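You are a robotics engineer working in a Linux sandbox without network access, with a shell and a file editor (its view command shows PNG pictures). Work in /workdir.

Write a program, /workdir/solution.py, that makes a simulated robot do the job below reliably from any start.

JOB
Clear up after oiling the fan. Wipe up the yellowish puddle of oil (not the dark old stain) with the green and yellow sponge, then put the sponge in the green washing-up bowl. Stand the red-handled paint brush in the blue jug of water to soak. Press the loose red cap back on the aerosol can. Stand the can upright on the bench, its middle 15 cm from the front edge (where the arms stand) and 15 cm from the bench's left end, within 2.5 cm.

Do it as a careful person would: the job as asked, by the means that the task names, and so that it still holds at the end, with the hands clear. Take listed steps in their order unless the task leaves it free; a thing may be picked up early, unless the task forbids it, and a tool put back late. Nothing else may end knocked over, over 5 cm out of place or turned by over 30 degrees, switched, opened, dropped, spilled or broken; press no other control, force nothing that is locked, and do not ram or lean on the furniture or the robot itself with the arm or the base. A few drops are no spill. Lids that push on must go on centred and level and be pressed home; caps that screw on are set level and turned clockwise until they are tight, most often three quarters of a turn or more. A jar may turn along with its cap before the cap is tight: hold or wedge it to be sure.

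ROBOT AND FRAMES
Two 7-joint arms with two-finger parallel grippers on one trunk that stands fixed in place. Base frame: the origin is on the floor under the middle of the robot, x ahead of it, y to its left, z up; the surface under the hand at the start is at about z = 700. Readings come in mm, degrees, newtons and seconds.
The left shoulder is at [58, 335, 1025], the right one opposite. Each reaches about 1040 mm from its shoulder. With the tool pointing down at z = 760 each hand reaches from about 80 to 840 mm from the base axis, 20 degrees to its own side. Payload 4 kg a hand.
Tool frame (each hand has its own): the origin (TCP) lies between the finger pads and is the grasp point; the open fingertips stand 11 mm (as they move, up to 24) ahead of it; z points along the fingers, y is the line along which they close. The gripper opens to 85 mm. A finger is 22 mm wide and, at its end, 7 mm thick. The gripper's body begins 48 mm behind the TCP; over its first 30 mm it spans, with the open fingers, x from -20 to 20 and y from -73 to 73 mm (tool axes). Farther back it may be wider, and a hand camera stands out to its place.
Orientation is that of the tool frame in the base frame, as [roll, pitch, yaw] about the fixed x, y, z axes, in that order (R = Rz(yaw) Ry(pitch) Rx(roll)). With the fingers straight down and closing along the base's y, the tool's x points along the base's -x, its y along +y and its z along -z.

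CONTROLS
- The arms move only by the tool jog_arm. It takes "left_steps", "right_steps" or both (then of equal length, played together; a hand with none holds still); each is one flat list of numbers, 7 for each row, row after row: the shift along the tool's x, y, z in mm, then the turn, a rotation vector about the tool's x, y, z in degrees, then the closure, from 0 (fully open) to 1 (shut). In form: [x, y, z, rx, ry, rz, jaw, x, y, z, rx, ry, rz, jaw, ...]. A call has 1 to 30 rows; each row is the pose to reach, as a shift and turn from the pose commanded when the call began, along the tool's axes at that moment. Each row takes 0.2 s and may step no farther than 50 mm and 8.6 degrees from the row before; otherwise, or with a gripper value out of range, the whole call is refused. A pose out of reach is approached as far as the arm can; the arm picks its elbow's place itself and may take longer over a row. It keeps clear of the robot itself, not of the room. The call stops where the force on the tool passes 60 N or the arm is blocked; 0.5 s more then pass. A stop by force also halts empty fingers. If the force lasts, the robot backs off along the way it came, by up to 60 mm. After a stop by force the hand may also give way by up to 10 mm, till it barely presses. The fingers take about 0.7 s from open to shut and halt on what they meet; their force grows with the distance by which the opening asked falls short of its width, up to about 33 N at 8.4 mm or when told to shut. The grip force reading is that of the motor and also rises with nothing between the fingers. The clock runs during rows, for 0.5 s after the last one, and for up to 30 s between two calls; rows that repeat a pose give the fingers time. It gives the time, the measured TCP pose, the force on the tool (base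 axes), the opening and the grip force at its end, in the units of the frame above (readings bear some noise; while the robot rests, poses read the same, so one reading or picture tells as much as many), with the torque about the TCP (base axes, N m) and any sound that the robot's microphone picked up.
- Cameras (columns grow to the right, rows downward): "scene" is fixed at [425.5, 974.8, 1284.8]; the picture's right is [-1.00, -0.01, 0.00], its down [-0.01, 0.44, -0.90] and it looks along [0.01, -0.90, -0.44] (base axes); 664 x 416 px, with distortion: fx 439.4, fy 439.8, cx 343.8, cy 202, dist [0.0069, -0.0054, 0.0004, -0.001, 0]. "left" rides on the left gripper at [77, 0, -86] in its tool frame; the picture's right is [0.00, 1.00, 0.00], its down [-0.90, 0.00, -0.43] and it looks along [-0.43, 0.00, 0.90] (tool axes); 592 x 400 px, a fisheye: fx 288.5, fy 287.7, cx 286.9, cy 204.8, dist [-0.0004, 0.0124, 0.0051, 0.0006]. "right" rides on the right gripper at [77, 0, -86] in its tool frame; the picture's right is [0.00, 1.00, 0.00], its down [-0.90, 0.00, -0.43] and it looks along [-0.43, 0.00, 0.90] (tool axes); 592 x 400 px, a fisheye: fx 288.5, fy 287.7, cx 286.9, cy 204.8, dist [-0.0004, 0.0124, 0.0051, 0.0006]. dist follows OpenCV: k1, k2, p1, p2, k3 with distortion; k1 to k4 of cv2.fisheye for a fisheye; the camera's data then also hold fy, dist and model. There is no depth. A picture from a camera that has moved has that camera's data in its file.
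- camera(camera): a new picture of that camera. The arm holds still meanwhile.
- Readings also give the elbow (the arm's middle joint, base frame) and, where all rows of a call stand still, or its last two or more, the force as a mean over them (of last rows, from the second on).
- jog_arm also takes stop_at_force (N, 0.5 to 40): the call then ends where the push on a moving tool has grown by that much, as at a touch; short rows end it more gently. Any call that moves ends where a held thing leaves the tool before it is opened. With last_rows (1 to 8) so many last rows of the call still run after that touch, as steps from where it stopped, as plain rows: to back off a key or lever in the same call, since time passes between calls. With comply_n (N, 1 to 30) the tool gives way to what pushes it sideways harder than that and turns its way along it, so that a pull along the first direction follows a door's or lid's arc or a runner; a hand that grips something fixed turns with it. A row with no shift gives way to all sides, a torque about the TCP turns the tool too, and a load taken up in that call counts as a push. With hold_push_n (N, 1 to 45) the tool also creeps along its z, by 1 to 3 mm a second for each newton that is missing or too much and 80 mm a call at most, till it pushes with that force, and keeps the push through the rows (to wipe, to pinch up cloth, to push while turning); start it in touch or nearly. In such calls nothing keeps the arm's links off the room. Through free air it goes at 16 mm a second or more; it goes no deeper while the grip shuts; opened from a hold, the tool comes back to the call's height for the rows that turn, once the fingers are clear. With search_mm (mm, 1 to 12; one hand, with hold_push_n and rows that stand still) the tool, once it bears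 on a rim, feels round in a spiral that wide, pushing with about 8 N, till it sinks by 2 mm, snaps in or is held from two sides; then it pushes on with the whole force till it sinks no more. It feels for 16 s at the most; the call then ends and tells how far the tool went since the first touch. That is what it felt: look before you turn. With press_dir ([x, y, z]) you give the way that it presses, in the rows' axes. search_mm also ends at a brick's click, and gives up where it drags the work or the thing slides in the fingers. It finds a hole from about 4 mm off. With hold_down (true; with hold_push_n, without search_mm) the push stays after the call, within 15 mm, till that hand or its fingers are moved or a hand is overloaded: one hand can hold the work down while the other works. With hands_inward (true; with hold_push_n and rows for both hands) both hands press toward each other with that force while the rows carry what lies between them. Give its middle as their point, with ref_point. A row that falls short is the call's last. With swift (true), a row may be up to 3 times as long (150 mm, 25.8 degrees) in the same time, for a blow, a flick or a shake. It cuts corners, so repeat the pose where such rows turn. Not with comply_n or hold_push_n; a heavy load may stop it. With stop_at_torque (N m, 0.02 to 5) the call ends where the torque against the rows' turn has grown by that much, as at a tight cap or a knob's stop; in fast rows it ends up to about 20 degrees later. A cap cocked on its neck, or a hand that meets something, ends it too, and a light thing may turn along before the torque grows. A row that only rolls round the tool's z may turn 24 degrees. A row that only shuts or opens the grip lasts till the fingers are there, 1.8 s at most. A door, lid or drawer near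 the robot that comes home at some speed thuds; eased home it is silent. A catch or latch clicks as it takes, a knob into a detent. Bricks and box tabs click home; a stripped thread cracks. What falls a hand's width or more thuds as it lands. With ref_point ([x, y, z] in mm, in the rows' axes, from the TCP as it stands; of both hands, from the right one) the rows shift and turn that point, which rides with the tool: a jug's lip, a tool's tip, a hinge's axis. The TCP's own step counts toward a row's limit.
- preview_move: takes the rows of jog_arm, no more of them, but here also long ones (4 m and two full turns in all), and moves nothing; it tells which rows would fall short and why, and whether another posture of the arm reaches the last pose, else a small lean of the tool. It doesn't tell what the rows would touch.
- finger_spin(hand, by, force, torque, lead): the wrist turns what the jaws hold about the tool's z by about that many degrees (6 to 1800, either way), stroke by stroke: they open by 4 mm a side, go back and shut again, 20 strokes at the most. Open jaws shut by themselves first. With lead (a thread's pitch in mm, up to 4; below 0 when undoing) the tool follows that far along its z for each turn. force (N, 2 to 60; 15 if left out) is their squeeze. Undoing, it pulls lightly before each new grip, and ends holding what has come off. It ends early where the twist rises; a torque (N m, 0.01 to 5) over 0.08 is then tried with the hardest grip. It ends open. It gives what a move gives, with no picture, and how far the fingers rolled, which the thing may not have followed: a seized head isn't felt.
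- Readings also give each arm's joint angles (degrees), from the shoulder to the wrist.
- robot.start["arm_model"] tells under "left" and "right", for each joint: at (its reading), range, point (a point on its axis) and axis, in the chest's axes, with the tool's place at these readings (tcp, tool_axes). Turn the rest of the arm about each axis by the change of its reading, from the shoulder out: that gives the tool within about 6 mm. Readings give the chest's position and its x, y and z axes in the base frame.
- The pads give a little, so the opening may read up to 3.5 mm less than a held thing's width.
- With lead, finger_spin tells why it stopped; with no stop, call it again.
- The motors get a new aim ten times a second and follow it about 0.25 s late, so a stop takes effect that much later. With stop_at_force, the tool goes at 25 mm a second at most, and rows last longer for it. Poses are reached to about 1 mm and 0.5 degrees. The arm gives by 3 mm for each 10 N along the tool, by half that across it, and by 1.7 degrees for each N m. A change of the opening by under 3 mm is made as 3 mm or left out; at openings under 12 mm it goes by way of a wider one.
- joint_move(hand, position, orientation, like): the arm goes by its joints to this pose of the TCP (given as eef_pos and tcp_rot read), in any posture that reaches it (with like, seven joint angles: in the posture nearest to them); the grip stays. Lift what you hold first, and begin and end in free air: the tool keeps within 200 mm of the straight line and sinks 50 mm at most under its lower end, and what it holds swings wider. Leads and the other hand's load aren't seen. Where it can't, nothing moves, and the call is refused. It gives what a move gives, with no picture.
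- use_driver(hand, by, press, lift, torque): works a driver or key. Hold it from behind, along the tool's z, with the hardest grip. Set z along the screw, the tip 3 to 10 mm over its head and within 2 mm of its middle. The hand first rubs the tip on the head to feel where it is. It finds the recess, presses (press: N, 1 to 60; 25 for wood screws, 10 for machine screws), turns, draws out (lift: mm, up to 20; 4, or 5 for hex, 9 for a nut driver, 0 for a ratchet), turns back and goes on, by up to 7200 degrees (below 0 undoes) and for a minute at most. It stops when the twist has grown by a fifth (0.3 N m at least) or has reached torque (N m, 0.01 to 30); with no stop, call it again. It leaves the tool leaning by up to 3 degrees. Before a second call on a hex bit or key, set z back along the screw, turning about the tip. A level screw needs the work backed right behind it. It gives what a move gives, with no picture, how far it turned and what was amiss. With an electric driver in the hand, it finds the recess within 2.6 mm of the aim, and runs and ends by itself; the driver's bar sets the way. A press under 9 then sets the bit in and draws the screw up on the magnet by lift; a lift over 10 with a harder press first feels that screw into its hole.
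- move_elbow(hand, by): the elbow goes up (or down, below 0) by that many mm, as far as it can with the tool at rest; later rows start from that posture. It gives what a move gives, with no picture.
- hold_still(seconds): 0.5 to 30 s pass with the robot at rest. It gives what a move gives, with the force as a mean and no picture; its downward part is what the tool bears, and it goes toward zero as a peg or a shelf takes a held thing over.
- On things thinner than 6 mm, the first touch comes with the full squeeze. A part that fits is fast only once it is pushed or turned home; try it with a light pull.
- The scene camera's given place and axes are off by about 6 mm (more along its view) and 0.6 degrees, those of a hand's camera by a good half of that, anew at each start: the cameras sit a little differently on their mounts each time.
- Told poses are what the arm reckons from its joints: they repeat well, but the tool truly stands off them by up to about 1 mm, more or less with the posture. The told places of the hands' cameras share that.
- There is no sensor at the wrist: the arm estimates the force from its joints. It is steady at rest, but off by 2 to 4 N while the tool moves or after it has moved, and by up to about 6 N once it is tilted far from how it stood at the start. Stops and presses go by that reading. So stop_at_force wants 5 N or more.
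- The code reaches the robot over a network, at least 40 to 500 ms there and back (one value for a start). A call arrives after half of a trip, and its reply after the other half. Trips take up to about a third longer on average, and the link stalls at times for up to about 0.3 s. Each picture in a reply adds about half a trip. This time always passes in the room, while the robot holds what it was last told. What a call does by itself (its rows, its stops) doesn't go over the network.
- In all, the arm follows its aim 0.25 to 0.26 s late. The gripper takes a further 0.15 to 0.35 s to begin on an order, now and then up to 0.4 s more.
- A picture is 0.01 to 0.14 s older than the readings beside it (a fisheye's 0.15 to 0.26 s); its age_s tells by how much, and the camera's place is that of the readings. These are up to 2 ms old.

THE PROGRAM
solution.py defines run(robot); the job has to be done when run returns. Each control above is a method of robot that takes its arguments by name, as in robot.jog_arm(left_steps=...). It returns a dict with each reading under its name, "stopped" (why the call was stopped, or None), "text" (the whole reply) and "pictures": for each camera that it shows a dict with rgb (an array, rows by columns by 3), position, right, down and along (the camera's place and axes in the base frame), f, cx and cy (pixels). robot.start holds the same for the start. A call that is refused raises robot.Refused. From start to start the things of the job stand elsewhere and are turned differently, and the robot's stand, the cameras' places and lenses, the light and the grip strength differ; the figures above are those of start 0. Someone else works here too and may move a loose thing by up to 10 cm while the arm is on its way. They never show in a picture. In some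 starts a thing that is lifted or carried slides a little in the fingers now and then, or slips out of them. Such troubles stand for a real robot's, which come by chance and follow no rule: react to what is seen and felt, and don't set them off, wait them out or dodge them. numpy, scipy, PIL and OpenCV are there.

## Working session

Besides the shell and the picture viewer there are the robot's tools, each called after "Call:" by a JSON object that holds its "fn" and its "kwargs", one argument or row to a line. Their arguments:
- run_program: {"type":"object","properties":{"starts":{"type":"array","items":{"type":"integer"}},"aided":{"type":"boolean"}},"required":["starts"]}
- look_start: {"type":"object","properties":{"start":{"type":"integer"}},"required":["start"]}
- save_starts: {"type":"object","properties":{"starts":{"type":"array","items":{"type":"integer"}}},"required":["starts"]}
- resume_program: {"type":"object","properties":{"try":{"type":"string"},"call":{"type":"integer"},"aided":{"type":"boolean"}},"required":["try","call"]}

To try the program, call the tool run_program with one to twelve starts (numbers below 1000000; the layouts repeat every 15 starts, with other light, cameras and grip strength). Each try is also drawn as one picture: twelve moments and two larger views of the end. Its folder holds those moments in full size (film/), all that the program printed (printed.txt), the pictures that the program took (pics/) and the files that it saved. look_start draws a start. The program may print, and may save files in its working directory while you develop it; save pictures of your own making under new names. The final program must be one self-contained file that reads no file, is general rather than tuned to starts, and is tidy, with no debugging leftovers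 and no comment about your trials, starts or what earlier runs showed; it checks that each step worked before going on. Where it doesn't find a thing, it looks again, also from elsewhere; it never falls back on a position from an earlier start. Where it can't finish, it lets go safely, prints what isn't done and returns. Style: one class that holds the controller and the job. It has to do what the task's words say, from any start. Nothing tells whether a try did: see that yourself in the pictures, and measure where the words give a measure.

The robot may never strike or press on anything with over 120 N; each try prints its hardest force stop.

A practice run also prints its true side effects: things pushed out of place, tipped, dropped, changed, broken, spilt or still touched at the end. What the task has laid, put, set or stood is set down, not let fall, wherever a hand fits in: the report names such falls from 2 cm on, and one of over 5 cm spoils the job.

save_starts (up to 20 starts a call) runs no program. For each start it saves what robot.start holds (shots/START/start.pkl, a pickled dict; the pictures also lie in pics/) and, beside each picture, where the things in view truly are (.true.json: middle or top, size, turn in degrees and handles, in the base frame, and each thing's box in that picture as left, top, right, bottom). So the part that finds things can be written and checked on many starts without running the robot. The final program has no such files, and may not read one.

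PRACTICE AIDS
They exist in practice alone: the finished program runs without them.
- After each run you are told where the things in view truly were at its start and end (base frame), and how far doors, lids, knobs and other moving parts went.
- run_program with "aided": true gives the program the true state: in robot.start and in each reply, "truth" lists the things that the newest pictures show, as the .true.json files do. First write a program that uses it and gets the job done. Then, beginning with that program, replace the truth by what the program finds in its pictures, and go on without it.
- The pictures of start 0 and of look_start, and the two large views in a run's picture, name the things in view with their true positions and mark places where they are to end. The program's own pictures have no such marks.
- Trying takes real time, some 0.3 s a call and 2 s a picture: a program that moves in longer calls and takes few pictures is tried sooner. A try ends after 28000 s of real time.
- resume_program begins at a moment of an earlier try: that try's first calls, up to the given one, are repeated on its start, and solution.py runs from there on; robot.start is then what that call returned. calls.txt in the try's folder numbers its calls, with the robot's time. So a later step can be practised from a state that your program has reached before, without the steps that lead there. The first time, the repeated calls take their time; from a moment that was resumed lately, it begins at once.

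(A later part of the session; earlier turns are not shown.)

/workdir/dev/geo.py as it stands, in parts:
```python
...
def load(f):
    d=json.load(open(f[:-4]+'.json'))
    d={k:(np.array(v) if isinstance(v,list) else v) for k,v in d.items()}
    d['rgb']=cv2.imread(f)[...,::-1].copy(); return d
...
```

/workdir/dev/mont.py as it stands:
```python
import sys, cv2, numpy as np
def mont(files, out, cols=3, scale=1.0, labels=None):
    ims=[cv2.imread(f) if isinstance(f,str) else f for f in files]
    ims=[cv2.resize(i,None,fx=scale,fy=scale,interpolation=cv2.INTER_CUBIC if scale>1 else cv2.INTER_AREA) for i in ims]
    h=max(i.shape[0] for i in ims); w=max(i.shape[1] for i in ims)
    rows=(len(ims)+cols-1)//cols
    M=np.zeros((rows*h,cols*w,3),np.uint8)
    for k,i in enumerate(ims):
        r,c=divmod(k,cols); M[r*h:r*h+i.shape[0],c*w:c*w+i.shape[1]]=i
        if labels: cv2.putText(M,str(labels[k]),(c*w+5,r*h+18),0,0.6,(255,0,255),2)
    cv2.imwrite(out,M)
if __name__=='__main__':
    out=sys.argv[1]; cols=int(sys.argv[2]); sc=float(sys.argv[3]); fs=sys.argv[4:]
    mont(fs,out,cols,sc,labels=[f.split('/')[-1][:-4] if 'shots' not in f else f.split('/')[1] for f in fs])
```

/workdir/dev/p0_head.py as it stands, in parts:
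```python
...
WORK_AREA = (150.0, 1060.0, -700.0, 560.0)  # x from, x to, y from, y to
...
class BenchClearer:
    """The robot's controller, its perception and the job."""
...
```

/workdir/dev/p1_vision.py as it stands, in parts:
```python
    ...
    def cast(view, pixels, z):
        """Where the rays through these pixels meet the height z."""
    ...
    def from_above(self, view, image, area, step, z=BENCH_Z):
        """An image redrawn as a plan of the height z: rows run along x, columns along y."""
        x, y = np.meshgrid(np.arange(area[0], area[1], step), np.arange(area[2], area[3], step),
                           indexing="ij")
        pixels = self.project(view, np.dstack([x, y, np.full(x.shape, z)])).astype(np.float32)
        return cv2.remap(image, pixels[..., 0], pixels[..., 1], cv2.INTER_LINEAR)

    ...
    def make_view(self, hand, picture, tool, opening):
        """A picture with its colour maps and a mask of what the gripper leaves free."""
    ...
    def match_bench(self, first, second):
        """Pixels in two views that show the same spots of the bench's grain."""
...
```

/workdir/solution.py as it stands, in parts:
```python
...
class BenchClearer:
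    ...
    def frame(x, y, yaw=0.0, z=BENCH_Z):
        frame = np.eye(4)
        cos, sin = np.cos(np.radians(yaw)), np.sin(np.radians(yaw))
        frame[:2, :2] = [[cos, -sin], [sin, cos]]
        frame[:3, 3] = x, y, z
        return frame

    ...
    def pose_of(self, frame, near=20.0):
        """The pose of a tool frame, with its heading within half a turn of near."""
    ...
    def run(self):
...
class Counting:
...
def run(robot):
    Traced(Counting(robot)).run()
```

```bash
cd /workdir; cat > dev/mock0.py <<'E'
import sys,pickle,json,copy,os; sys.path.insert(0,'/workdir')
import numpy as np
from scipy.spatial.transform import Rotation
import solution as S
NAMES={'sponge':'sponge','bowl':'washing up bowl','brush':'paint brush','jug':'measuring jug','can':'penetrating oil can','cap':'lid'}
class Refused(Exception): pass
class Mock:
    Refused=Refused
    def __init__(s,n):
        s.start=pickle.load(open(f'/workdir/shots/{n}/start.pkl','rb')); s.s={k:v for k,v in s.start.items() if k not in('pictures','arm_model')}
        s.T={t['name']:t for k in ('left','right','scene') for t in json.load(open(f'/workdir/shots/{n}/pics/000_{k}.true.json'))['things']}
        s.top=np.array(s.T['clear left end of the bench']['top']); s.T['lid']={'centre':s.top+[65,-150,0]}
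        c=np.array(s.T['sponge']['corners']); d=c[2]-c[1]; d2=c[1]-c[0]; d=d if np.hypot(*d[:2])>np.hypot(*d2[:2]) else d2; s.T['sponge']['yaw']=np.degrees(np.arctan2(d[1],d[0]))
    def F(s,h):
        F=np.eye(4); F[:3,:3]=Rotation.from_euler('xyz',s.s[h+'_tcp_rot'],degrees=True).as_matrix(); F[:3,3]=s.s[h+'_eef_pos']; return F
    def jog_arm(s,**a):
        s.s=dict(s.s)
        for h in('left','right'):
            if h+'_steps' in a:
                r=np.array(a[h+'_steps']).reshape(-1,7); assert 1<=len(r)<=30
                assert np.linalg.norm(np.diff(np.vstack([[0,0,0],r[:,:3]]),axis=0),axis=1).max()<=50
                R=Rotation.from_rotvec(np.vstack([[0,0,0],r[:,3:6]]),degrees=True); assert np.degrees((R[:-1].inv()*R[1:]).magnitude()).max()<=8.6
                F=s.F(h); D=np.eye(4); D[:3,:3]=R[-1].as_matrix(); D[:3,3]=r[-1,:3]; F=F@D
                s.s[h+'_eef_pos']=F[:3,3].tolist(); s.s[h+'_tcp_rot']=Rotation.from_matrix(F[:3,:3]).as_euler('xyz',degrees=True).tolist()
                q=list(s.s[h+'_joint angles']); F0=s.F(h)@np.linalg.inv(D)
                for row,Rr in zip(r,R[1:]):
                    D[:3,:3]=Rr.as_matrix(); q[6]=B.pose_of(F0@D,q[6])[3]
                s.s[h+'_joint angles']=q; s.s[h+'_opening']=85*(1-r[-1,6]); s.s['clock']+=0.2*len(r)+.7
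        return s.s
    def preview_move(s,**a): return {'text':'ok'}
    def hold_still(s,**a): return s.s
    def camera(s,camera): return {'pictures':s.start['pictures']}
if __name__=='__main__':
    os.chdir('/tmp')
    m=Mock(int(sys.argv[1]))
    class T(S.Traced):
        def calibrate(s,h,v): return v
        last_score=0
        def spot(s,n,v): t=m.T[NAMES[n]]; return s.frame(*t['centre'][:2],t.get('yaw',0))
        def spot_puddle(s,v): return np.array([m.top[:2]+[-127,-111]])
        def fit(s,n,v,f,st,steps): return st
        def likeness(s,*a): return 1
        def nozzle_from_above(s,v,f): return f
    B=T(S.Counting(m)); B.run()
E
python3 dev/mock0.py 0 | cut -c1-110 | awk 'NR%3==0' | tail -50
```

```text
#12 look left pic4
#15 look right pic5
#20 24s/0 r [493.9, -245.1, 900.0, 60.0, 7.5, 13.0] F[0.0, 0.0, 0.0] o85.0 g0.1  
#24 26s/0 r [493.9, -245.1, 900.0, 60.0, 7.5, 13.0] F[0.0, 0.0, 0.0] o85.0 g0.1  
mount right [0. 0. 0. 0. 0. 0.] 4
   can [441. -35. 700.] -79.0 q 0.0
   sponge [ 726. -188.  700.] -154.9 q 0.0
#29 34s/1 r [711.0, -195.0, 815.8, 25.1, 9.1, 4.2] F[0.0, 0.0, 0.0] o79.985 g0.1  
grip [ 724.4 -188.8  732.1   25.1    9.1    4.2]
#33 39s/1 r [724.4, -188.8, 732.1, 25.1, 9.1, 4.2] F[0.0, 0.0, 0.0] o79.985 g0.1 {'stop_at_force': 12} 
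#36 42s/1 r [711.0, -195.0, 815.8, 25.1, 9.1, 4.2] F[0.0, 0.0, 0.0] o49.980000000000004 g0.1  
#40 47s/1 r [346.2, 68.5, 930.0, 15.0, 9.7, 2.6] F[0.0, 0.0, 0.0] o49.980000000000004 g0.1  
#43 56s/1 r [346.2, 68.5, 726.1, 15.0, 9.7, 2.6] F[0.0, 0.0, 0.0] o49.980000000000004 g0.1 {'hold_push_n': 8} 
#46 60s/1 r [259.3, 45.2, 910.0, 15.0, 9.7, 2.6] F[0.0, 0.0, 0.0] o49.980000000000004 g0.1  
#49 63s/1 r [346.2, 68.5, 757.1, 15.0, 9.7, 2.6] F[0.0, 0.0, 0.0] o49.980000000000004 g0.1  
#52 75s/1 r [346.2, 68.5, 787.1, 15.0, 9.7, 2.6] F[0.0, 0.0, 0.0] o49.980000000000004 g0.1  
#55 look right pic13
#58 85s/1 r [346.2, 68.5, 726.1, 15.0, 9.7, 2.6] F[0.0, 0.0, 0.0] o49.980000000000004 g0.1 {'stop_at_force': 6
#61 94s/1 r [346.2, 68.5, 910.0, 15.0, 9.7, 2.6] F[0.0, 0.0, 0.0] o49.980000000000004 g0.1  
#64 97s/1 r [346.2, 68.5, 910.0, 15.0, 9.7, 2.6] F[0.0, 0.0, 0.0] o49.980000000000004 g0.1  
#67 104s/1 r [346.2, 68.5, 732.1, 15.0, 9.7, 2.6] F[0.0, 0.0, 0.0] o79.985 g0.1  
#70 107s/1 r [346.2, 68.5, 817.1, 15.0, 9.7, 2.6] F[0.0, 0.0, 0.0] o60.01 g0.1  
#74 116s/1 r [536.6, -269.8, 810.6, -104.0, 3.6, 14.6] F[0.0, 0.0, 0.0] o60.01 g0.1  
grip [ 541.9 -248.4  728.5 -104.     3.6   14.6]
#78 121s/1 r [541.9, -248.4, 728.5, -104.0, 3.6, 14.6] F[0.0, 0.0, 0.0] o60.01 g0.1 {'stop_at_force': 12} 
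#81 124s/1 r [536.6, -269.8, 810.6, -104.0, 3.6, 14.6] F[0.0, 0.0, 0.0] o0.0 g0.1  
#85 131s/1 r [332.4, -223.6, 1075.9, -60.0, 28.5, -49.4] F[0.0, 0.0, 0.0] o0.0 g0.1  
#89 134s/1 r [332.4, -223.6, 933.9, -60.0, 28.5, -49.4] F[0.0, 0.0, 0.0] o0.0 g0.1  
#92 139s/1 r [332.4, -223.6, 893.9, -60.0, 28.5, -49.4] F[0.0, 0.0, 0.0] o54.995000000000005 g0.1  
#95 143s/1 r [307.2, -180.0, 1050.0, -60.0, 28.5, -49.4] F[0.0, 0.0, 0.0] o54.995000000000005 g0.1  
#100 150s/1 l [364.0, -35.0, 926.0, 0.0, -0.0, 0.0] F[0.0, 0.0, 0.0] o85.0 g0.0  
#103 151s/1 l [364.0, -35.0, 926.0, 0.0, -0.0, 0.0] F[0.0, 0.0, 0.0] o85.0 g0.0  
#106 155s/1 l [440.4, -41.7, 926.0, 85.0, -0.0, 0.0] F[0.0, 0.0, 0.0] o85.0 g0.0  
   can [441. -35. 700.] -79.0 q 1.0
#112 look left pic27
#113 164s/1 l [540.0, 30.0, 816.7, 165.0, -0.0, 0.0] F[0.0, 0.0, 0.0] o85.0 g0.0  
#116 169s/1 l [540.0, 30.0, 731.7, 165.0, -0.0, 0.0] F[0.0, 0.0, 0.0] o60.01 g0.0  
#119 look left pic29
 [-0.    0.   -1.   31.73]
#122 174s/2 l [441.0, -35.0, 930.0, 150.0, -0.0, 0.0] F[0.0, 0.0, 0.0] o60.01 g0.0  
#125 176s/2 l [441.0, -35.0, 926.7, 150.0, -0.0, 0.0] F[0.0, 0.0, 0.0] o60.01 g0.0  
#127 183s/2 l [441.0, -35.0, 851.7, 150.0, -0.0, 0.0] F[0.0, 0.0, 0.0] o60.01 g0.0 {'stop_at_force': 6} 
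#130 186s/2 l [441.0, -35.0, 851.7, 150.0, -0.0, 0.0] F[0.0, 0.0, 0.0] o60.01 g0.0 {'hold_push_n': 20} 
#133 look left pic32
#136 193s/2 l [441.0, -35.0, 926.7, 150.0, -0.0, 0.0] F[0.0, 0.0, 0.0] o85.0 g0.0  
#139 198s/2 l [441.0, -35.0, 826.7, 150.0, -0.0, 0.0] F[0.0, 0.0, 0.0] o85.0 g0.0 {'stop_at_force': 8} 
#142 205s/2 l [441.0, -35.0, 806.7, 150.0, -0.0, 0.0] F[0.0, 0.0, 0.0] o57.96999999999999 g0.0  
[0.0, 0.0, 0.0]
#148 215s/2 l [370.0, 300.0, 802.7, 150.0, -0.0, 0.0] F[0.0, 0.0, 0.0] o57.96999999999999 g0.0 {'stop_at_force
#151 look left pic37
```

Call:
{"fn": "run_program", "kwargs": {
  "starts": [0],
  "aided": true
}}

```text
start 0: the program crashed; ended at 172 s after 98 calls; force stops 0; side effects: none; picture: runs/003_start0/film.png
truly, at the start (base frame, mm): sponge middle [726.0, -188.0, 716.0]; washing up bowl middle [666.0, 276.0, 775.0], turned -5.0 degrees; paint brush middle [561.0, -172.0, 708.0], turned 76.0 degrees; measuring jug middle [313.0, -190.0, 772.0], turned 163.0 degrees; penetrating oil can middle [441.0, -35.0, 781.0], turned -79.0 degrees; clear left end of the bench top [475.0, 180.0, 700.0], turned -90.0 degrees
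truly, at the end (base frame, mm): sponge middle [349.0, 66.0, 716.0]; washing up bowl middle [666.0, 276.0, 775.0], turned -5.0 degrees; paint brush middle [339.0, -212.0, 802.0], turned 123.0 degrees; measuring jug middle [313.0, -190.0, 772.0], turned 163.0 degrees; penetrating oil can middle [441.0, -35.0, 781.0], turned -79.0 degrees; clear left end of the bench top [475.0, 180.0, 700.0], turned -90.0 degrees; fourth rim clip of the small front guard middle [697.0, -373.0, 779.0], turned to 70.0 degrees (shut 0.0, open 70.0)
truly, parts that move: fourth rim clip of the small front guard turns from 0 (shut) to 70 (open) degrees: 70 at the start, 70 to 70 on the way, 70 at the end; fifth rim clip of the small front guard turns from 0 (shut) to 70 (open) degrees: 70 at the start, 70 to 70 on the way, 70 at the end; third rim clip of the small front guard turns from 0 (shut) to 70 (open) degrees: 70 at the start, 70 to 70 on the way, 70 at the end
3, -104.3, 3.6, 14.1] F[0.4, -1.3, -1.1] o59.6 g0.0  
#73 134s/438 r [535.8, -273.4, 810.1, -104.3, 3.5, 14.7] F[-0.1, -1.6, -0.9] o59.6 g0.0  
#74 look right pic14
   brush [ 560.1 -173.7  700. ] 75.6 q 0.76
grip [ 540.5 -250.   728.5 -104.4    3.7   14.5]
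#75 136s/441 r [535.9, -270.7, 811.6, -104.3, 4.1, 14.6] F[-1.6, -2.1, -1.1] o59.6 g0.0  
#76 137s/442 r [536.6, -261.0, 768.5, -104.8, 3.7, 14.7] F[-1.3, -2.3, -1.8] o59.6 g0.0  
#77 140s/444 r [541.3, -250.5, 729.0, -104.2, 3.6, 14.6] F[0.4, -1.6, -0.8] o59.6 g0.0 {'stop_at_force': 12} 
#78 142s/447 r [541.1, -250.4, 728.9, -104.2, 3.6, 14.6] F[0.2, -1.6, -0.7] o30.8 g33.3  
#79 look right pic15
#80 144s/450 r [533.8, -270.9, 811.1, -104.2, 3.7, 14.4] F[-0.5, -0.9, -1.3] o30.8 g32.8  
#81 look right pic16
#83 148s/456 r [534.4, -271.1, 1020.1, -104.3, 3.7, 14.4] F[-0.1, -1.2, -1.6] o30.8 g32.3  
#84 153s/466 r [343.8, -226.1, 1075.9, -60.3, 28.2, -49.4] F[0.8, 4.3, 1.3] o30.8 g32.8  
#85 look right pic17
#86 look left pic18
#88 157s/476 r [345.4, -228.4, 933.6, -60.0, 28.3, -49.6] F[-0.9, 5.6, 2.2] o30.8 g32.9  
#89 161s/483 r [344.3, -227.2, 894.1, -60.0, 28.3, -49.6] F[-1.0, 5.1, 2.2] o30.8 g33.1 {'stop_at_force': 8} 
#90 look right pic19
#91 163s/488 r [344.4, -227.3, 894.2, -59.7, 28.6, -49.4] F[-1.1, 4.7, 2.2] o55.2 g0.0  
#92 165s/491 r [319.2, -183.3, 926.2, -59.6, 28.6, -49.3] F[-0.8, 4.2, 2.0] o55.2 g0.1  
#93 look right pic20
#94 168s/494 r [320.4, -183.3, 1050.6, -60.3, 28.1, -49.5] F[-1.2, 5.1, 1.9] o55.2 g0.1  
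#95 look right pic21
#97 172s/499 r [401.2, -430.1, 1100.5, -59.9, 0.0, 0.0] F[-1.0, -0.1, -0.2] o55.2 g0.1  
   preview: left hand would fall short: row 2, 3, 4 (row 2: joint 6, 7 at its end (1 is at the shoulder); short by 69.0 mm and 21.0 degrees; another posture of the arm reaches the la
Traceback (most recent call last):
  File "solution.py", line 777, in run
    Traced(Counting(robot)).run()
    ~~~~~~~~~~~~~~~~~~~~~~~~~~~^^
  File "solution.py", line 712, in run
    can = self.nozzle_from_above(view, can); self.report('can', can)
  File "solution.py", line 377, in nozzle_from_above
    plan = self.from_above(view, view.grey, area, step, BENCH_Z + CAN_HEIGHT - 1)
                                 ^^^^^^^^^
AttributeError: 'NoneType' object has no attribute 'grey'
```

```bash
cd /workdir; ls runs
```

```text
002_start0
003_start0
```

```bash
cd /workdir; head -100 runs/003_start0/printed.txt | cut -c1-230 | grep -v look; grep preview: runs/003_start0/printed.txt;  ls runs/003_start0; python3 dev/mont.py dev/m1.png 4 0.75 $(ls runs/003_start0/pics/*t.png | tail -19)
```

```text
#3 4s/5 l [366.5, 263.0, 1067.3, 134.9, -10.7, 10.5] F[0.0, -1.1, -0.7] o85.1 g0.1  
   preview: left hand would fall short: row 3, 4 (row 3: joint 6, 7 at its end (1 is at the shoulder); short by 32.0 mm and 9.0 degrees; another posture of the arm reaches the last p
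   preview: left hand would fall short: row 2 (row 2: joint 6, 7 at its end (1 is at the shoulder); short by 29.0 mm and 8.0 degrees; another posture of the arm reaches the last pose
   preview: left hand would fall short: row 3, 4 (row 3: joint 6, 7 at its end (1 is at the shoulder); short by 44.0 mm and 15.0 degrees; another posture of the arm reaches the last 
   preview: left hand would fall short: row 1, 2, 3, 4, 5 (row 1: joint 6, 7 at its end (1 is at the shoulder); short by 5.0 mm and 2.0 degrees; another posture of the arm reaches th
   preview: left hand would fall short: row 2, 3, 4, 5 (row 2: joint 6, 7 at its end (1 is at the shoulder); short by 63.0 mm and 28.0 degrees; another posture of the arm reaches the
   preview: left hand would fall short: row 1, 2, 3, 4 (row 1: joint 6, 7 at its end (1 is at the shoulder); short by 20.0 mm and 10.0 degrees; another posture of the arm reaches the
mount left [1.28 0.14 5.34 0.42 0.11 0.02] 2
   preview: left hand would fall short: row 1 (row 1: joint 6, 7 at its end (1 is at the shoulder); short by 56.0 mm and 6.0 degrees; another posture of the arm reaches the last pose
#13 10s/13 l [399.5, 430.5, 1100.1, 150.1, 0.3, 0.1] F[-1.7, -0.8, -0.9] o85.1 g0.0  
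#16 14s/19 r [426.2, -375.3, 1067.3, 120.0, -7.7, 12.9] F[-0.5, -2.4, -1.4] o85.1 g0.0  
#19 19s/25 r [494.0, -245.7, 899.7, 59.8, 7.6, 12.8] F[-0.7, -1.8, -0.8] o85.1 g0.0  
#20 20s/27 r [494.4, -243.8, 897.2, 60.2, 7.6, 13.2] F[-0.1, -2.3, -0.8] o85.1 g0.1  
#23 22s/30 r [494.1, -244.1, 899.9, 60.2, 7.6, 13.2] F[-0.3, -2.6, -0.7] o85.1 g0.0  
#24 26s/33 r [648.5, -170.3, 1047.2, 0.2, 14.9, 0.2] F[0.2, -0.3, 0.5] o85.1 g0.1  
mount right [ 1.14  4.83  2.45  0.12 -0.03 -0.63] 4
   bowl [669.4 278.6 700. ] -4.2 q 0.93
   jug [ 324.8 -194.3  700. ] 163.4 q 0.77
   can [444. -36. 700.] 0.0 q 0.33
   cap [540.8  28.9 700. ] 7.8 q 0.87
   brush [ 560.7 -176.1  700. ] 75.8 q 0.86
   sponge [ 726.1 -191.3  700. ] 25.1 q 0.96
puddle [351.66439291  66.27012278] 2932
#26 40s/60 r [648.4, -170.6, 1047.5, -0.3, 14.9, 0.0] F[0.3, 0.4, 0.3] o80.4 g0.1  
#28 43s/63 r [711.5, -198.5, 815.9, 25.4, 9.4, 4.2] F[0.6, -1.0, -0.3] o80.4 g0.0  
   sponge [ 727.7 -190.2  700. ] 25.2 q 0.84
grip [ 726.1 -191.   732.1   25.2    9.     4.3]
#30 44s/66 r [712.5, -196.8, 816.0, 25.3, 9.0, 4.2] F[0.0, -0.7, 0.1] o80.4 g0.2  
#31 46s/67 r [719.5, -193.6, 773.7, 25.3, 8.9, 4.2] F[0.6, 0.0, 0.5] o80.4 g0.0  
#32 48s/73 r [725.8, -191.7, 732.1, 25.3, 8.9, 4.1] F[-0.4, -1.5, 1.1] o80.4 g0.0 {'stop_at_force': 12} 
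#33 50s/82 r [726.1, -190.5, 734.7, 25.3, 9.0, 4.2] F[-0.9, -0.7, 4.6] o51.5 g5.2  
#35 52s/93 r [712.2, -198.9, 813.5, 24.8, 9.4, 4.5] F[-0.2, -1.1, -0.3] o51.5 g3.4  
#38 55s/107 r [712.4, -198.3, 930.4, 24.8, 9.4, 4.6] F[0.2, -0.7, -1.2] o51.5 g4.1  
#39 62s/140 r [352.0, 67.2, 929.3, -104.9, -2.8, -9.8] F[0.0, 1.4, -0.5] o51.5 g4.1  
#40 64s/151 r [352.7, 67.3, 759.8, -104.9, -2.5, -9.5] F[-1.2, 2.0, -1.1] o51.5 g4.8  
#41 67s/168 r [352.7, 68.5, 731.9, -104.9, -2.4, -9.4] F[-0.7, 0.2, 4.4] o52.1 g5.6 {'stop_at_force': 6} 
#42 70s/178 r [352.8, 68.5, 728.2, -104.9, -2.3, -9.3] F[-0.7, -0.2, 7.6] o52.4 g6.7 {'hold_push_n': 8} 
#43 71s/183 r [352.4, 66.4, 785.8, -104.8, -2.8, -9.8] F[-0.3, 0.8, -1.4] o51.5 g4.0  
#44 73s/190 r [352.3, 67.5, 910.9, -104.9, -2.8, -9.6] F[-0.4, 0.4, -1.1] o51.5 g3.5  
#45 75s/198 r [375.6, 154.6, 910.0, -104.9, -2.8, -9.8] F[0.0, 1.1, -1.5] o51.5 g4.4  
#47 77s/207 r [352.1, 67.8, 910.0, -104.9, -2.3, -9.3] F[-0.4, 1.9, -1.2] o51.5 g4.5  
#48 79s/214 r [352.7, 68.0, 759.0, -104.9, -2.5, -9.8] F[-0.1, 1.7, -1.3] o51.5 g4.3  
#49 83s/229 r [353.1, 68.2, 733.1, -104.9, -2.5, -9.3] F[-0.6, -0.3, 2.4] o52.1 g5.2 {'stop_at_force': 6} {'stopped': "stopped in row 13 (right hand): the force on the tool changed by as much as was asked; the commanded pose now l
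#50 90s/251 r [348.0, 68.4, 722.1, -104.7, -2.7, -9.0] F[-8.2, 3.3, 7.7] o52.1 g5.8 {'hold_push_n': 8} 
#51 91s/257 r [356.3, 64.8, 786.2, -105.2, -2.7, -9.8] F[-0.6, 1.0, -0.9] o51.5 g4.5  
#52 93s/267 r [352.0, 68.4, 910.2, -104.8, -2.4, -9.7] F[-0.3, 1.7, -0.8] o51.5 g5.4  
#53 94s/276 r [375.6, 155.6, 909.3, -104.8, -2.5, -9.9] F[-0.4, 2.0, -1.7] o51.5 g4.9  
#55 97s/288 r [351.5, 67.4, 910.6, -105.3, -2.5, -9.1] F[0.5, 2.8, 0.0] o51.5 g4.7  
#56 99s/300 r [353.0, 67.1, 759.3, -104.8, -2.7, -9.6] F[0.0, 1.8, -0.8] o51.5 g4.8  
#57 102s/319 r [353.1, 67.2, 729.2, -104.8, -2.1, -9.7] F[-0.2, 1.0, 1.7] o52.1 g4.9 {'stop_at_force': 6} 
#58 109s/355 r [349.6, 68.1, 722.1, -104.6, -2.4, -9.4] F[-5.5, 4.1, 6.9] o52.4 g5.8 {'hold_push_n': 8} 
#59 110s/362 r [354.8, 65.5, 785.5, -105.4, -2.4, -9.7] F[-1.4, -0.2, -0.5] o51.5 g5.3  
#60 112s/370 r [353.1, 68.4, 910.9, -104.7, -2.6, -10.0] F[0.1, 1.9, -0.2] o51.5 g4.8  
#61 114s/379 r [375.5, 155.2, 910.0, -104.7, -2.7, -9.9] F[0.0, 3.2, -1.7] o51.5 g4.5  
#63 116s/391 r [352.3, 67.8, 910.7, -104.7, -2.6, -9.6] F[-0.1, 2.3, -1.2] o51.5 g4.9  
#64 118s/402 r [353.6, 67.7, 759.1, -105.3, -2.5, -9.4] F[0.4, 1.8, -0.8] o51.5 g4.8  
#65 121s/417 r [352.0, 67.0, 733.7, -104.8, -2.4, -9.4] F[-0.2, 1.8, 0.3] o51.5 g4.6 {'stop_at_force': 6} 
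#66 123s/425 r [352.1, 67.2, 733.9, -104.8, -2.3, -9.9] F[-0.3, 1.5, 0.4] o80.9 g0.2  
#67 125s/428 r [352.3, 67.9, 820.7, -104.7, -2.7, -9.2] F[-0.1, 1.0, -0.5] o80.9 g0.0  
#69 127s/431 r [352.7, 67.9, 820.3, -104.7, -2.8, -9.3] F[0.1, 1.3, -0.3] o59.6 g0.1  
#71 129s/433 r [353.0, 67.3, 930.3, -104.7, -2.7, -9.2] F[-0.8, 1.5, -1.3] o59.6 g0.0  
#72 133s/436 r [534.6, -273.9, 930.3, -104.3, 3.6, 14.1] F[0.4, -1.3, -1.1] o59.6 g0.0  
#73 134s/438 r [535.8, -273.4, 810.1, -104.3, 3.5, 14.7] F[-0.1, -1.6, -0.9] o59.6 g0.0  
   brush [ 560.1 -173.7  700. ] 75.6 q 0.76
grip [ 540.5 -250.   728.5 -104.4    3.7   14.5]
#75 136s/441 r [535.9, -270.7, 811.6, -104.3, 4.1, 14.6] F[-1.6, -2.1, -1.1] o59.6 g0.0  
#76 137s/442 r [536.6, -261.0, 768.5, -104.8, 3.7, 14.7] F[-1.3, -2.3, -1.8] o59.6 g0.0  
#77 140s/444 r [541.3, -250.5, 729.0, -104.2, 3.6, 14.6] F[0.4, -1.6, -0.8] o59.6 g0.0 {'stop_at_force': 12} 
#78 142s/447 r [541.1, -250.4, 728.9, -104.2, 3.6, 14.6] F[0.2, -1.6, -0.7] o30.8 g33.3  
#80 144s/450 r [533.8, -270.9, 811.1, -104.2, 3.7, 14.4] F[-0.5, -0.9, -1.3] o30.8 g32.8  
#83 148s/456 r [534.4, -271.1, 1020.1, -104.3, 3.7, 14.4] F[-0.1, -1.2, -1.6] o30.8 g32.3  
#84 153s/466 r [343.8, -226.1, 1075.9, -60.3, 28.2, -49.4] F[0.8, 4.3, 1.3] o30.8 g32.8  
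#88 157s/476 r [345.4, -228.4, 933.6, -60.0, 28.3, -49.6] F[-0.9, 5.6, 2.2] o30.8 g32.9  
#89 161s/483 r [344.3, -227.2, 894.1, -60.0, 28.3, -49.6] F[-1.0, 5.1, 2.2] o30.8 g33.1 {'stop_at_force': 8} 
#91 163s/488 r [344.4, -227.3, 894.2, -59.7, 28.6, -49.4] F[-1.1, 4.7, 2.2] o55.2 g0.0  
#92 165s/491 r [319.2, -183.3, 926.2, -59.6, 28.6, -49.3] F[-0.8, 4.2, 2.0] o55.2 g0.1  
#94 168s/494 r [320.4, -183.3, 1050.6, -60.3, 28.1, -49.5] F[-1.2, 5.1, 1.9] o55.2 g0.1  
#97 172s/499 r [401.2, -430.1, 1100.5, -59.9, 0.0, 0.0] F[-1.0, -0.1, -0.2] o55.2 g0.1  
   preview: left hand would fall short: row 2, 3, 4 (row 2: joint 6, 7 at its end (1 is at the shoulder); short by 69.0 mm and 21.0 degrees; another posture of the arm reaches the la
   preview: left hand would fall short: row 3, 4 (row 3: joint 6, 7 at its end (1 is at the shoulder); short by 32.0 mm and 9.0 degrees; another posture of the arm reaches the last p
   preview: left hand would fall short: row 2 (row 2: joint 6, 7 at its end (1 is at the shoulder); short by 29.0 mm and 8.0 degrees; another posture of the arm reaches the last pose
   preview: left hand would fall short: row 3, 4 (row 3: joint 6, 7 at its end (1 is at the shoulder); short by 44.0 mm and 15.0 degrees; another posture of the arm reaches the last 
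   preview: left hand would fall short: row 1, 2, 3, 4, 5 (row 1: joint 6, 7 at its end (1 is at the shoulder); short by 5.0 mm and 2.0 degrees; another posture of the arm reaches th
   preview: left hand would fall short: row 2, 3, 4, 5 (row 2: joint 6, 7 at its end (1 is at the shoulder); short by 63.0 mm and 28.0 degrees; another posture of the arm reaches the
   preview: left hand would fall short: row 1, 2, 3, 4 (row 1: joint 6, 7 at its end (1 is at the shoulder); short by 20.0 mm and 10.0 degrees; another posture of the arm reaches the
   preview: left hand would fall short: row 1 (row 1: joint 6, 7 at its end (1 is at the shoulder); short by 56.0 mm and 6.0 degrees; another posture of the arm reaches the last pose
   preview: left hand would fall short: row 2, 3, 4 (row 2: joint 6, 7 at its end (1 is at the shoulder); short by 69.0 mm and 21.0 degrees; another posture of the arm reaches the la
calls.txt
film
film.png
pics
printed.txt
solution.py
views.pkl
```

View /workdir/dev/m1.png

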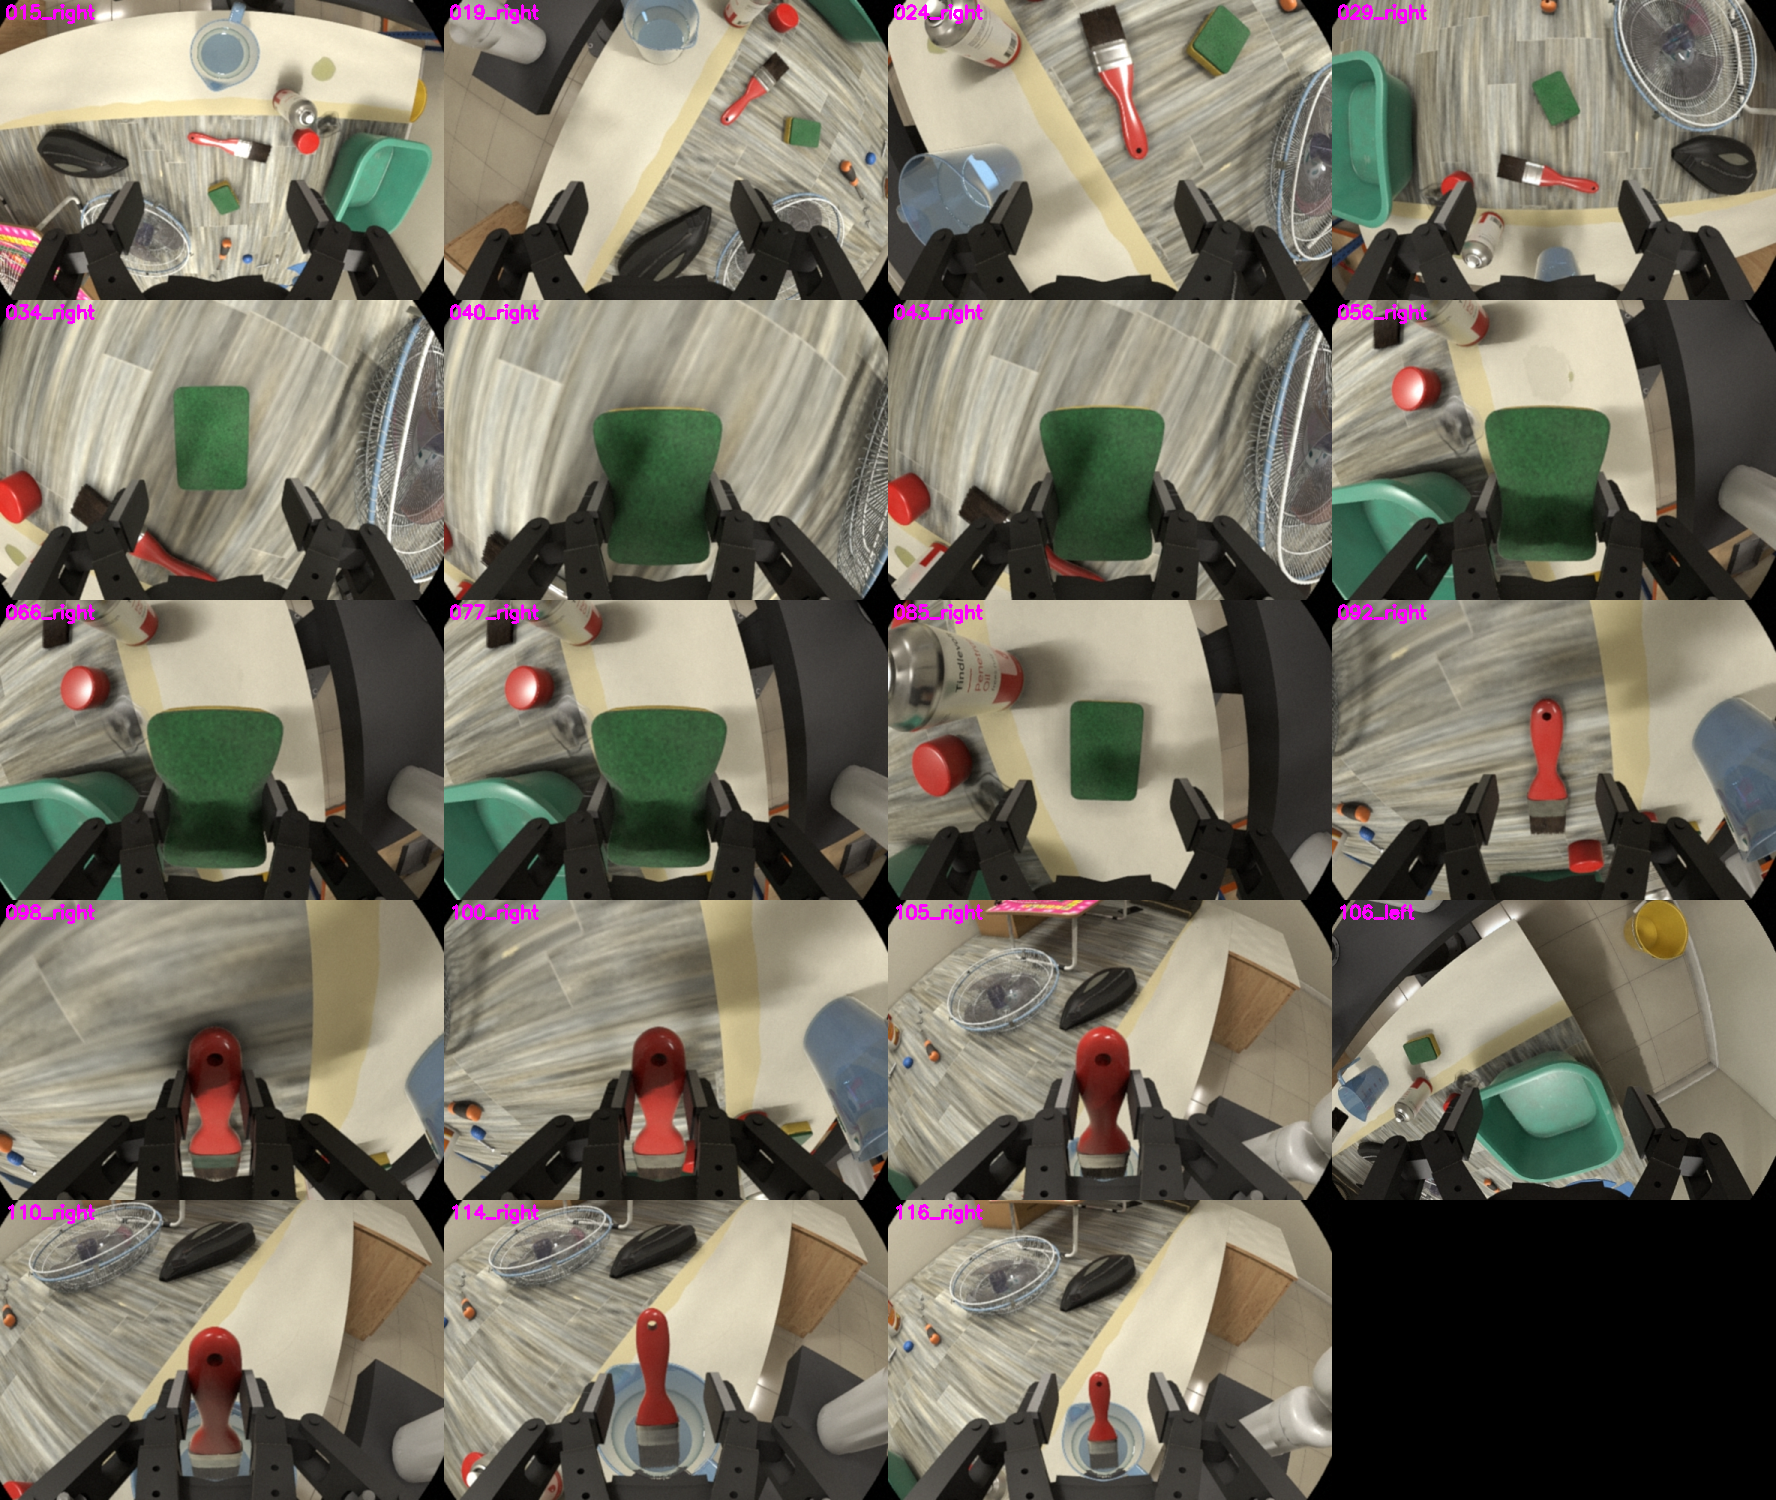

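```bash
cd /workdir
cat > dev/ld.py <<'E'
import sys,pickle,json,time; sys.path.insert(0,'/workdir/dev')
from types import SimpleNamespace
exec(open('/workdir/dev/p0_head.py').read()+open('/workdir/dev/p1_vision.py').read()+open('/workdir/dev/p2_motion.py').read())
from mont import mont
np.set_printoptions(precision=2,suppress=True,linewidth=200)
def recs(run):
    out=[]
    with open(f'/workdir/runs/{run}/views.pkl','rb') as f:
        while True:
            try: out.append(pickle.load(f))
            except EOFError: return out
def new(s=0):
    return BenchClearer(SimpleNamespace(start=pickle.load(open(f'/workdir/shots/{s}/start.pkl','rb'))))
def view(b,r,own=True):
    if own: b.mount[r[1]]=r[5]
    b.white[r[1]]=r[6]
    v=b.make_view(r[1],r[2],r[3],r[4]); v.n=r[0]; return v
E
cat > dev/t4.py <<'E'
exec(open('dev/ld.py').read())
R=recs('003_start0'); print([(r[0],r[1][0]) for r in R])
b=new(); V=[view(b,r,False) for r in R if r[1]=='right']
W=b.calibrate('right',V[:4]); print(b.mount['right'])
ims=[]
for i,j in itertools.combinations(range(4),2):
    p,q=b.match_bench(W[i],W[j]); P=b.cast(W[i],p,700); d=(P-b.cast(W[j],q,700))[:,:2]; n=np.linalg.norm(d,axis=1)
    print(i,j,len(p),(n<1).sum(),(n<2).sum(),np.median(d[n<3],0) if (n<3).any() else None)
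    im=(np.clip(b.from_above(W[i],W[i].rgb,WORK_AREA,2),0,1.2)*200).astype(np.uint8)[...,::-1].copy()
    for a,e in zip(P,d):
        c=(int((a[1]+700)/2),int((a[0]-150)/2)); cv2.circle(im,c,2,(255,0,255),-1); cv2.line(im,c,(int(c[0]+4*e[1]),int(c[1]+4*e[0])),(0,0,255))
    ims.append(im)
mont(ims,'dev/m1.png',3,0.9)
V=[view(b,r,False) for r in R if r[1]=='right']
for v in V:
    o=[]
    for n,t in (('cap',[540,30,0]),('sponge',[726,-188,25]),('brush',[561,-172,76])):
        l=b.likeness(v,n,b.frame(*t))
        if l and l>.5: o.append((n,(b.fit(n,[v],b.frame,t,[3,3,3])-t)[:2].round(1).tolist()))
    print(v.n,o)
E
python3 dev/t4.py
```

```text
[(1, 'l'), (4, 'l'), (14, 'r'), (17, 'r'), (21, 'r'), (25, 'r'), (29, 'r'), (34, 'r'), (36, 'r'), (46, 'r'), (54, 'r'), (62, 'r'), (68, 'r'), (74, 'r'), (79, 'r'), (81, 'r'), (85, 'r'), (86, 'l'), (90, 'r'), (93, 'r'), (95, 'r')]
[ 1.14  4.83  2.45  0.12 -0.03 -0.63]
0 1 219 134 174 [-0.19 -0.11]
0 2 109 52 70 [0.15 0.05]
0 3 175 88 130 [-0.18 -0.02]
1 2 94 46 71 [0.55 0.04]
1 3 241 147 201 [-0.07 -0.02]
2 3 104 60 77 [-0.23 -0.04]
14 [('cap', [0.2, -2.1]), ('sponge', [1.2, -3.2]), ('brush', [-0.7, -5.5])]
17 [('cap', [0.4, -2.9]), ('sponge', [0.1, -2.5]), ('brush', [-0.2, -3.4])]
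21 [('sponge', [0.1, -3.9]), ('brush', [-0.8, -4.8])]
25 [('sponge', [0.4, -2.5]), ('brush', [0.2, -5.1])]
29 [('cap', [2.8, -3.2]), ('sponge', [1.7, -2.5])]
34 [('sponge', [1.9, -2.7])]
36 [('cap', [2.1, -2.4])]
46 [('cap', [-0.3, -2.1])]
54 [('cap', [0.1, -1.8])]
62 [('cap', [0.2, -2.5])]
68 [('cap', [5.4, -0.8])]
74 [('brush', [-1.0, -1.7])]
79 [('brush', [-0.7, -0.9])]
81 []
85 []
90 []
93 []
95 []
```

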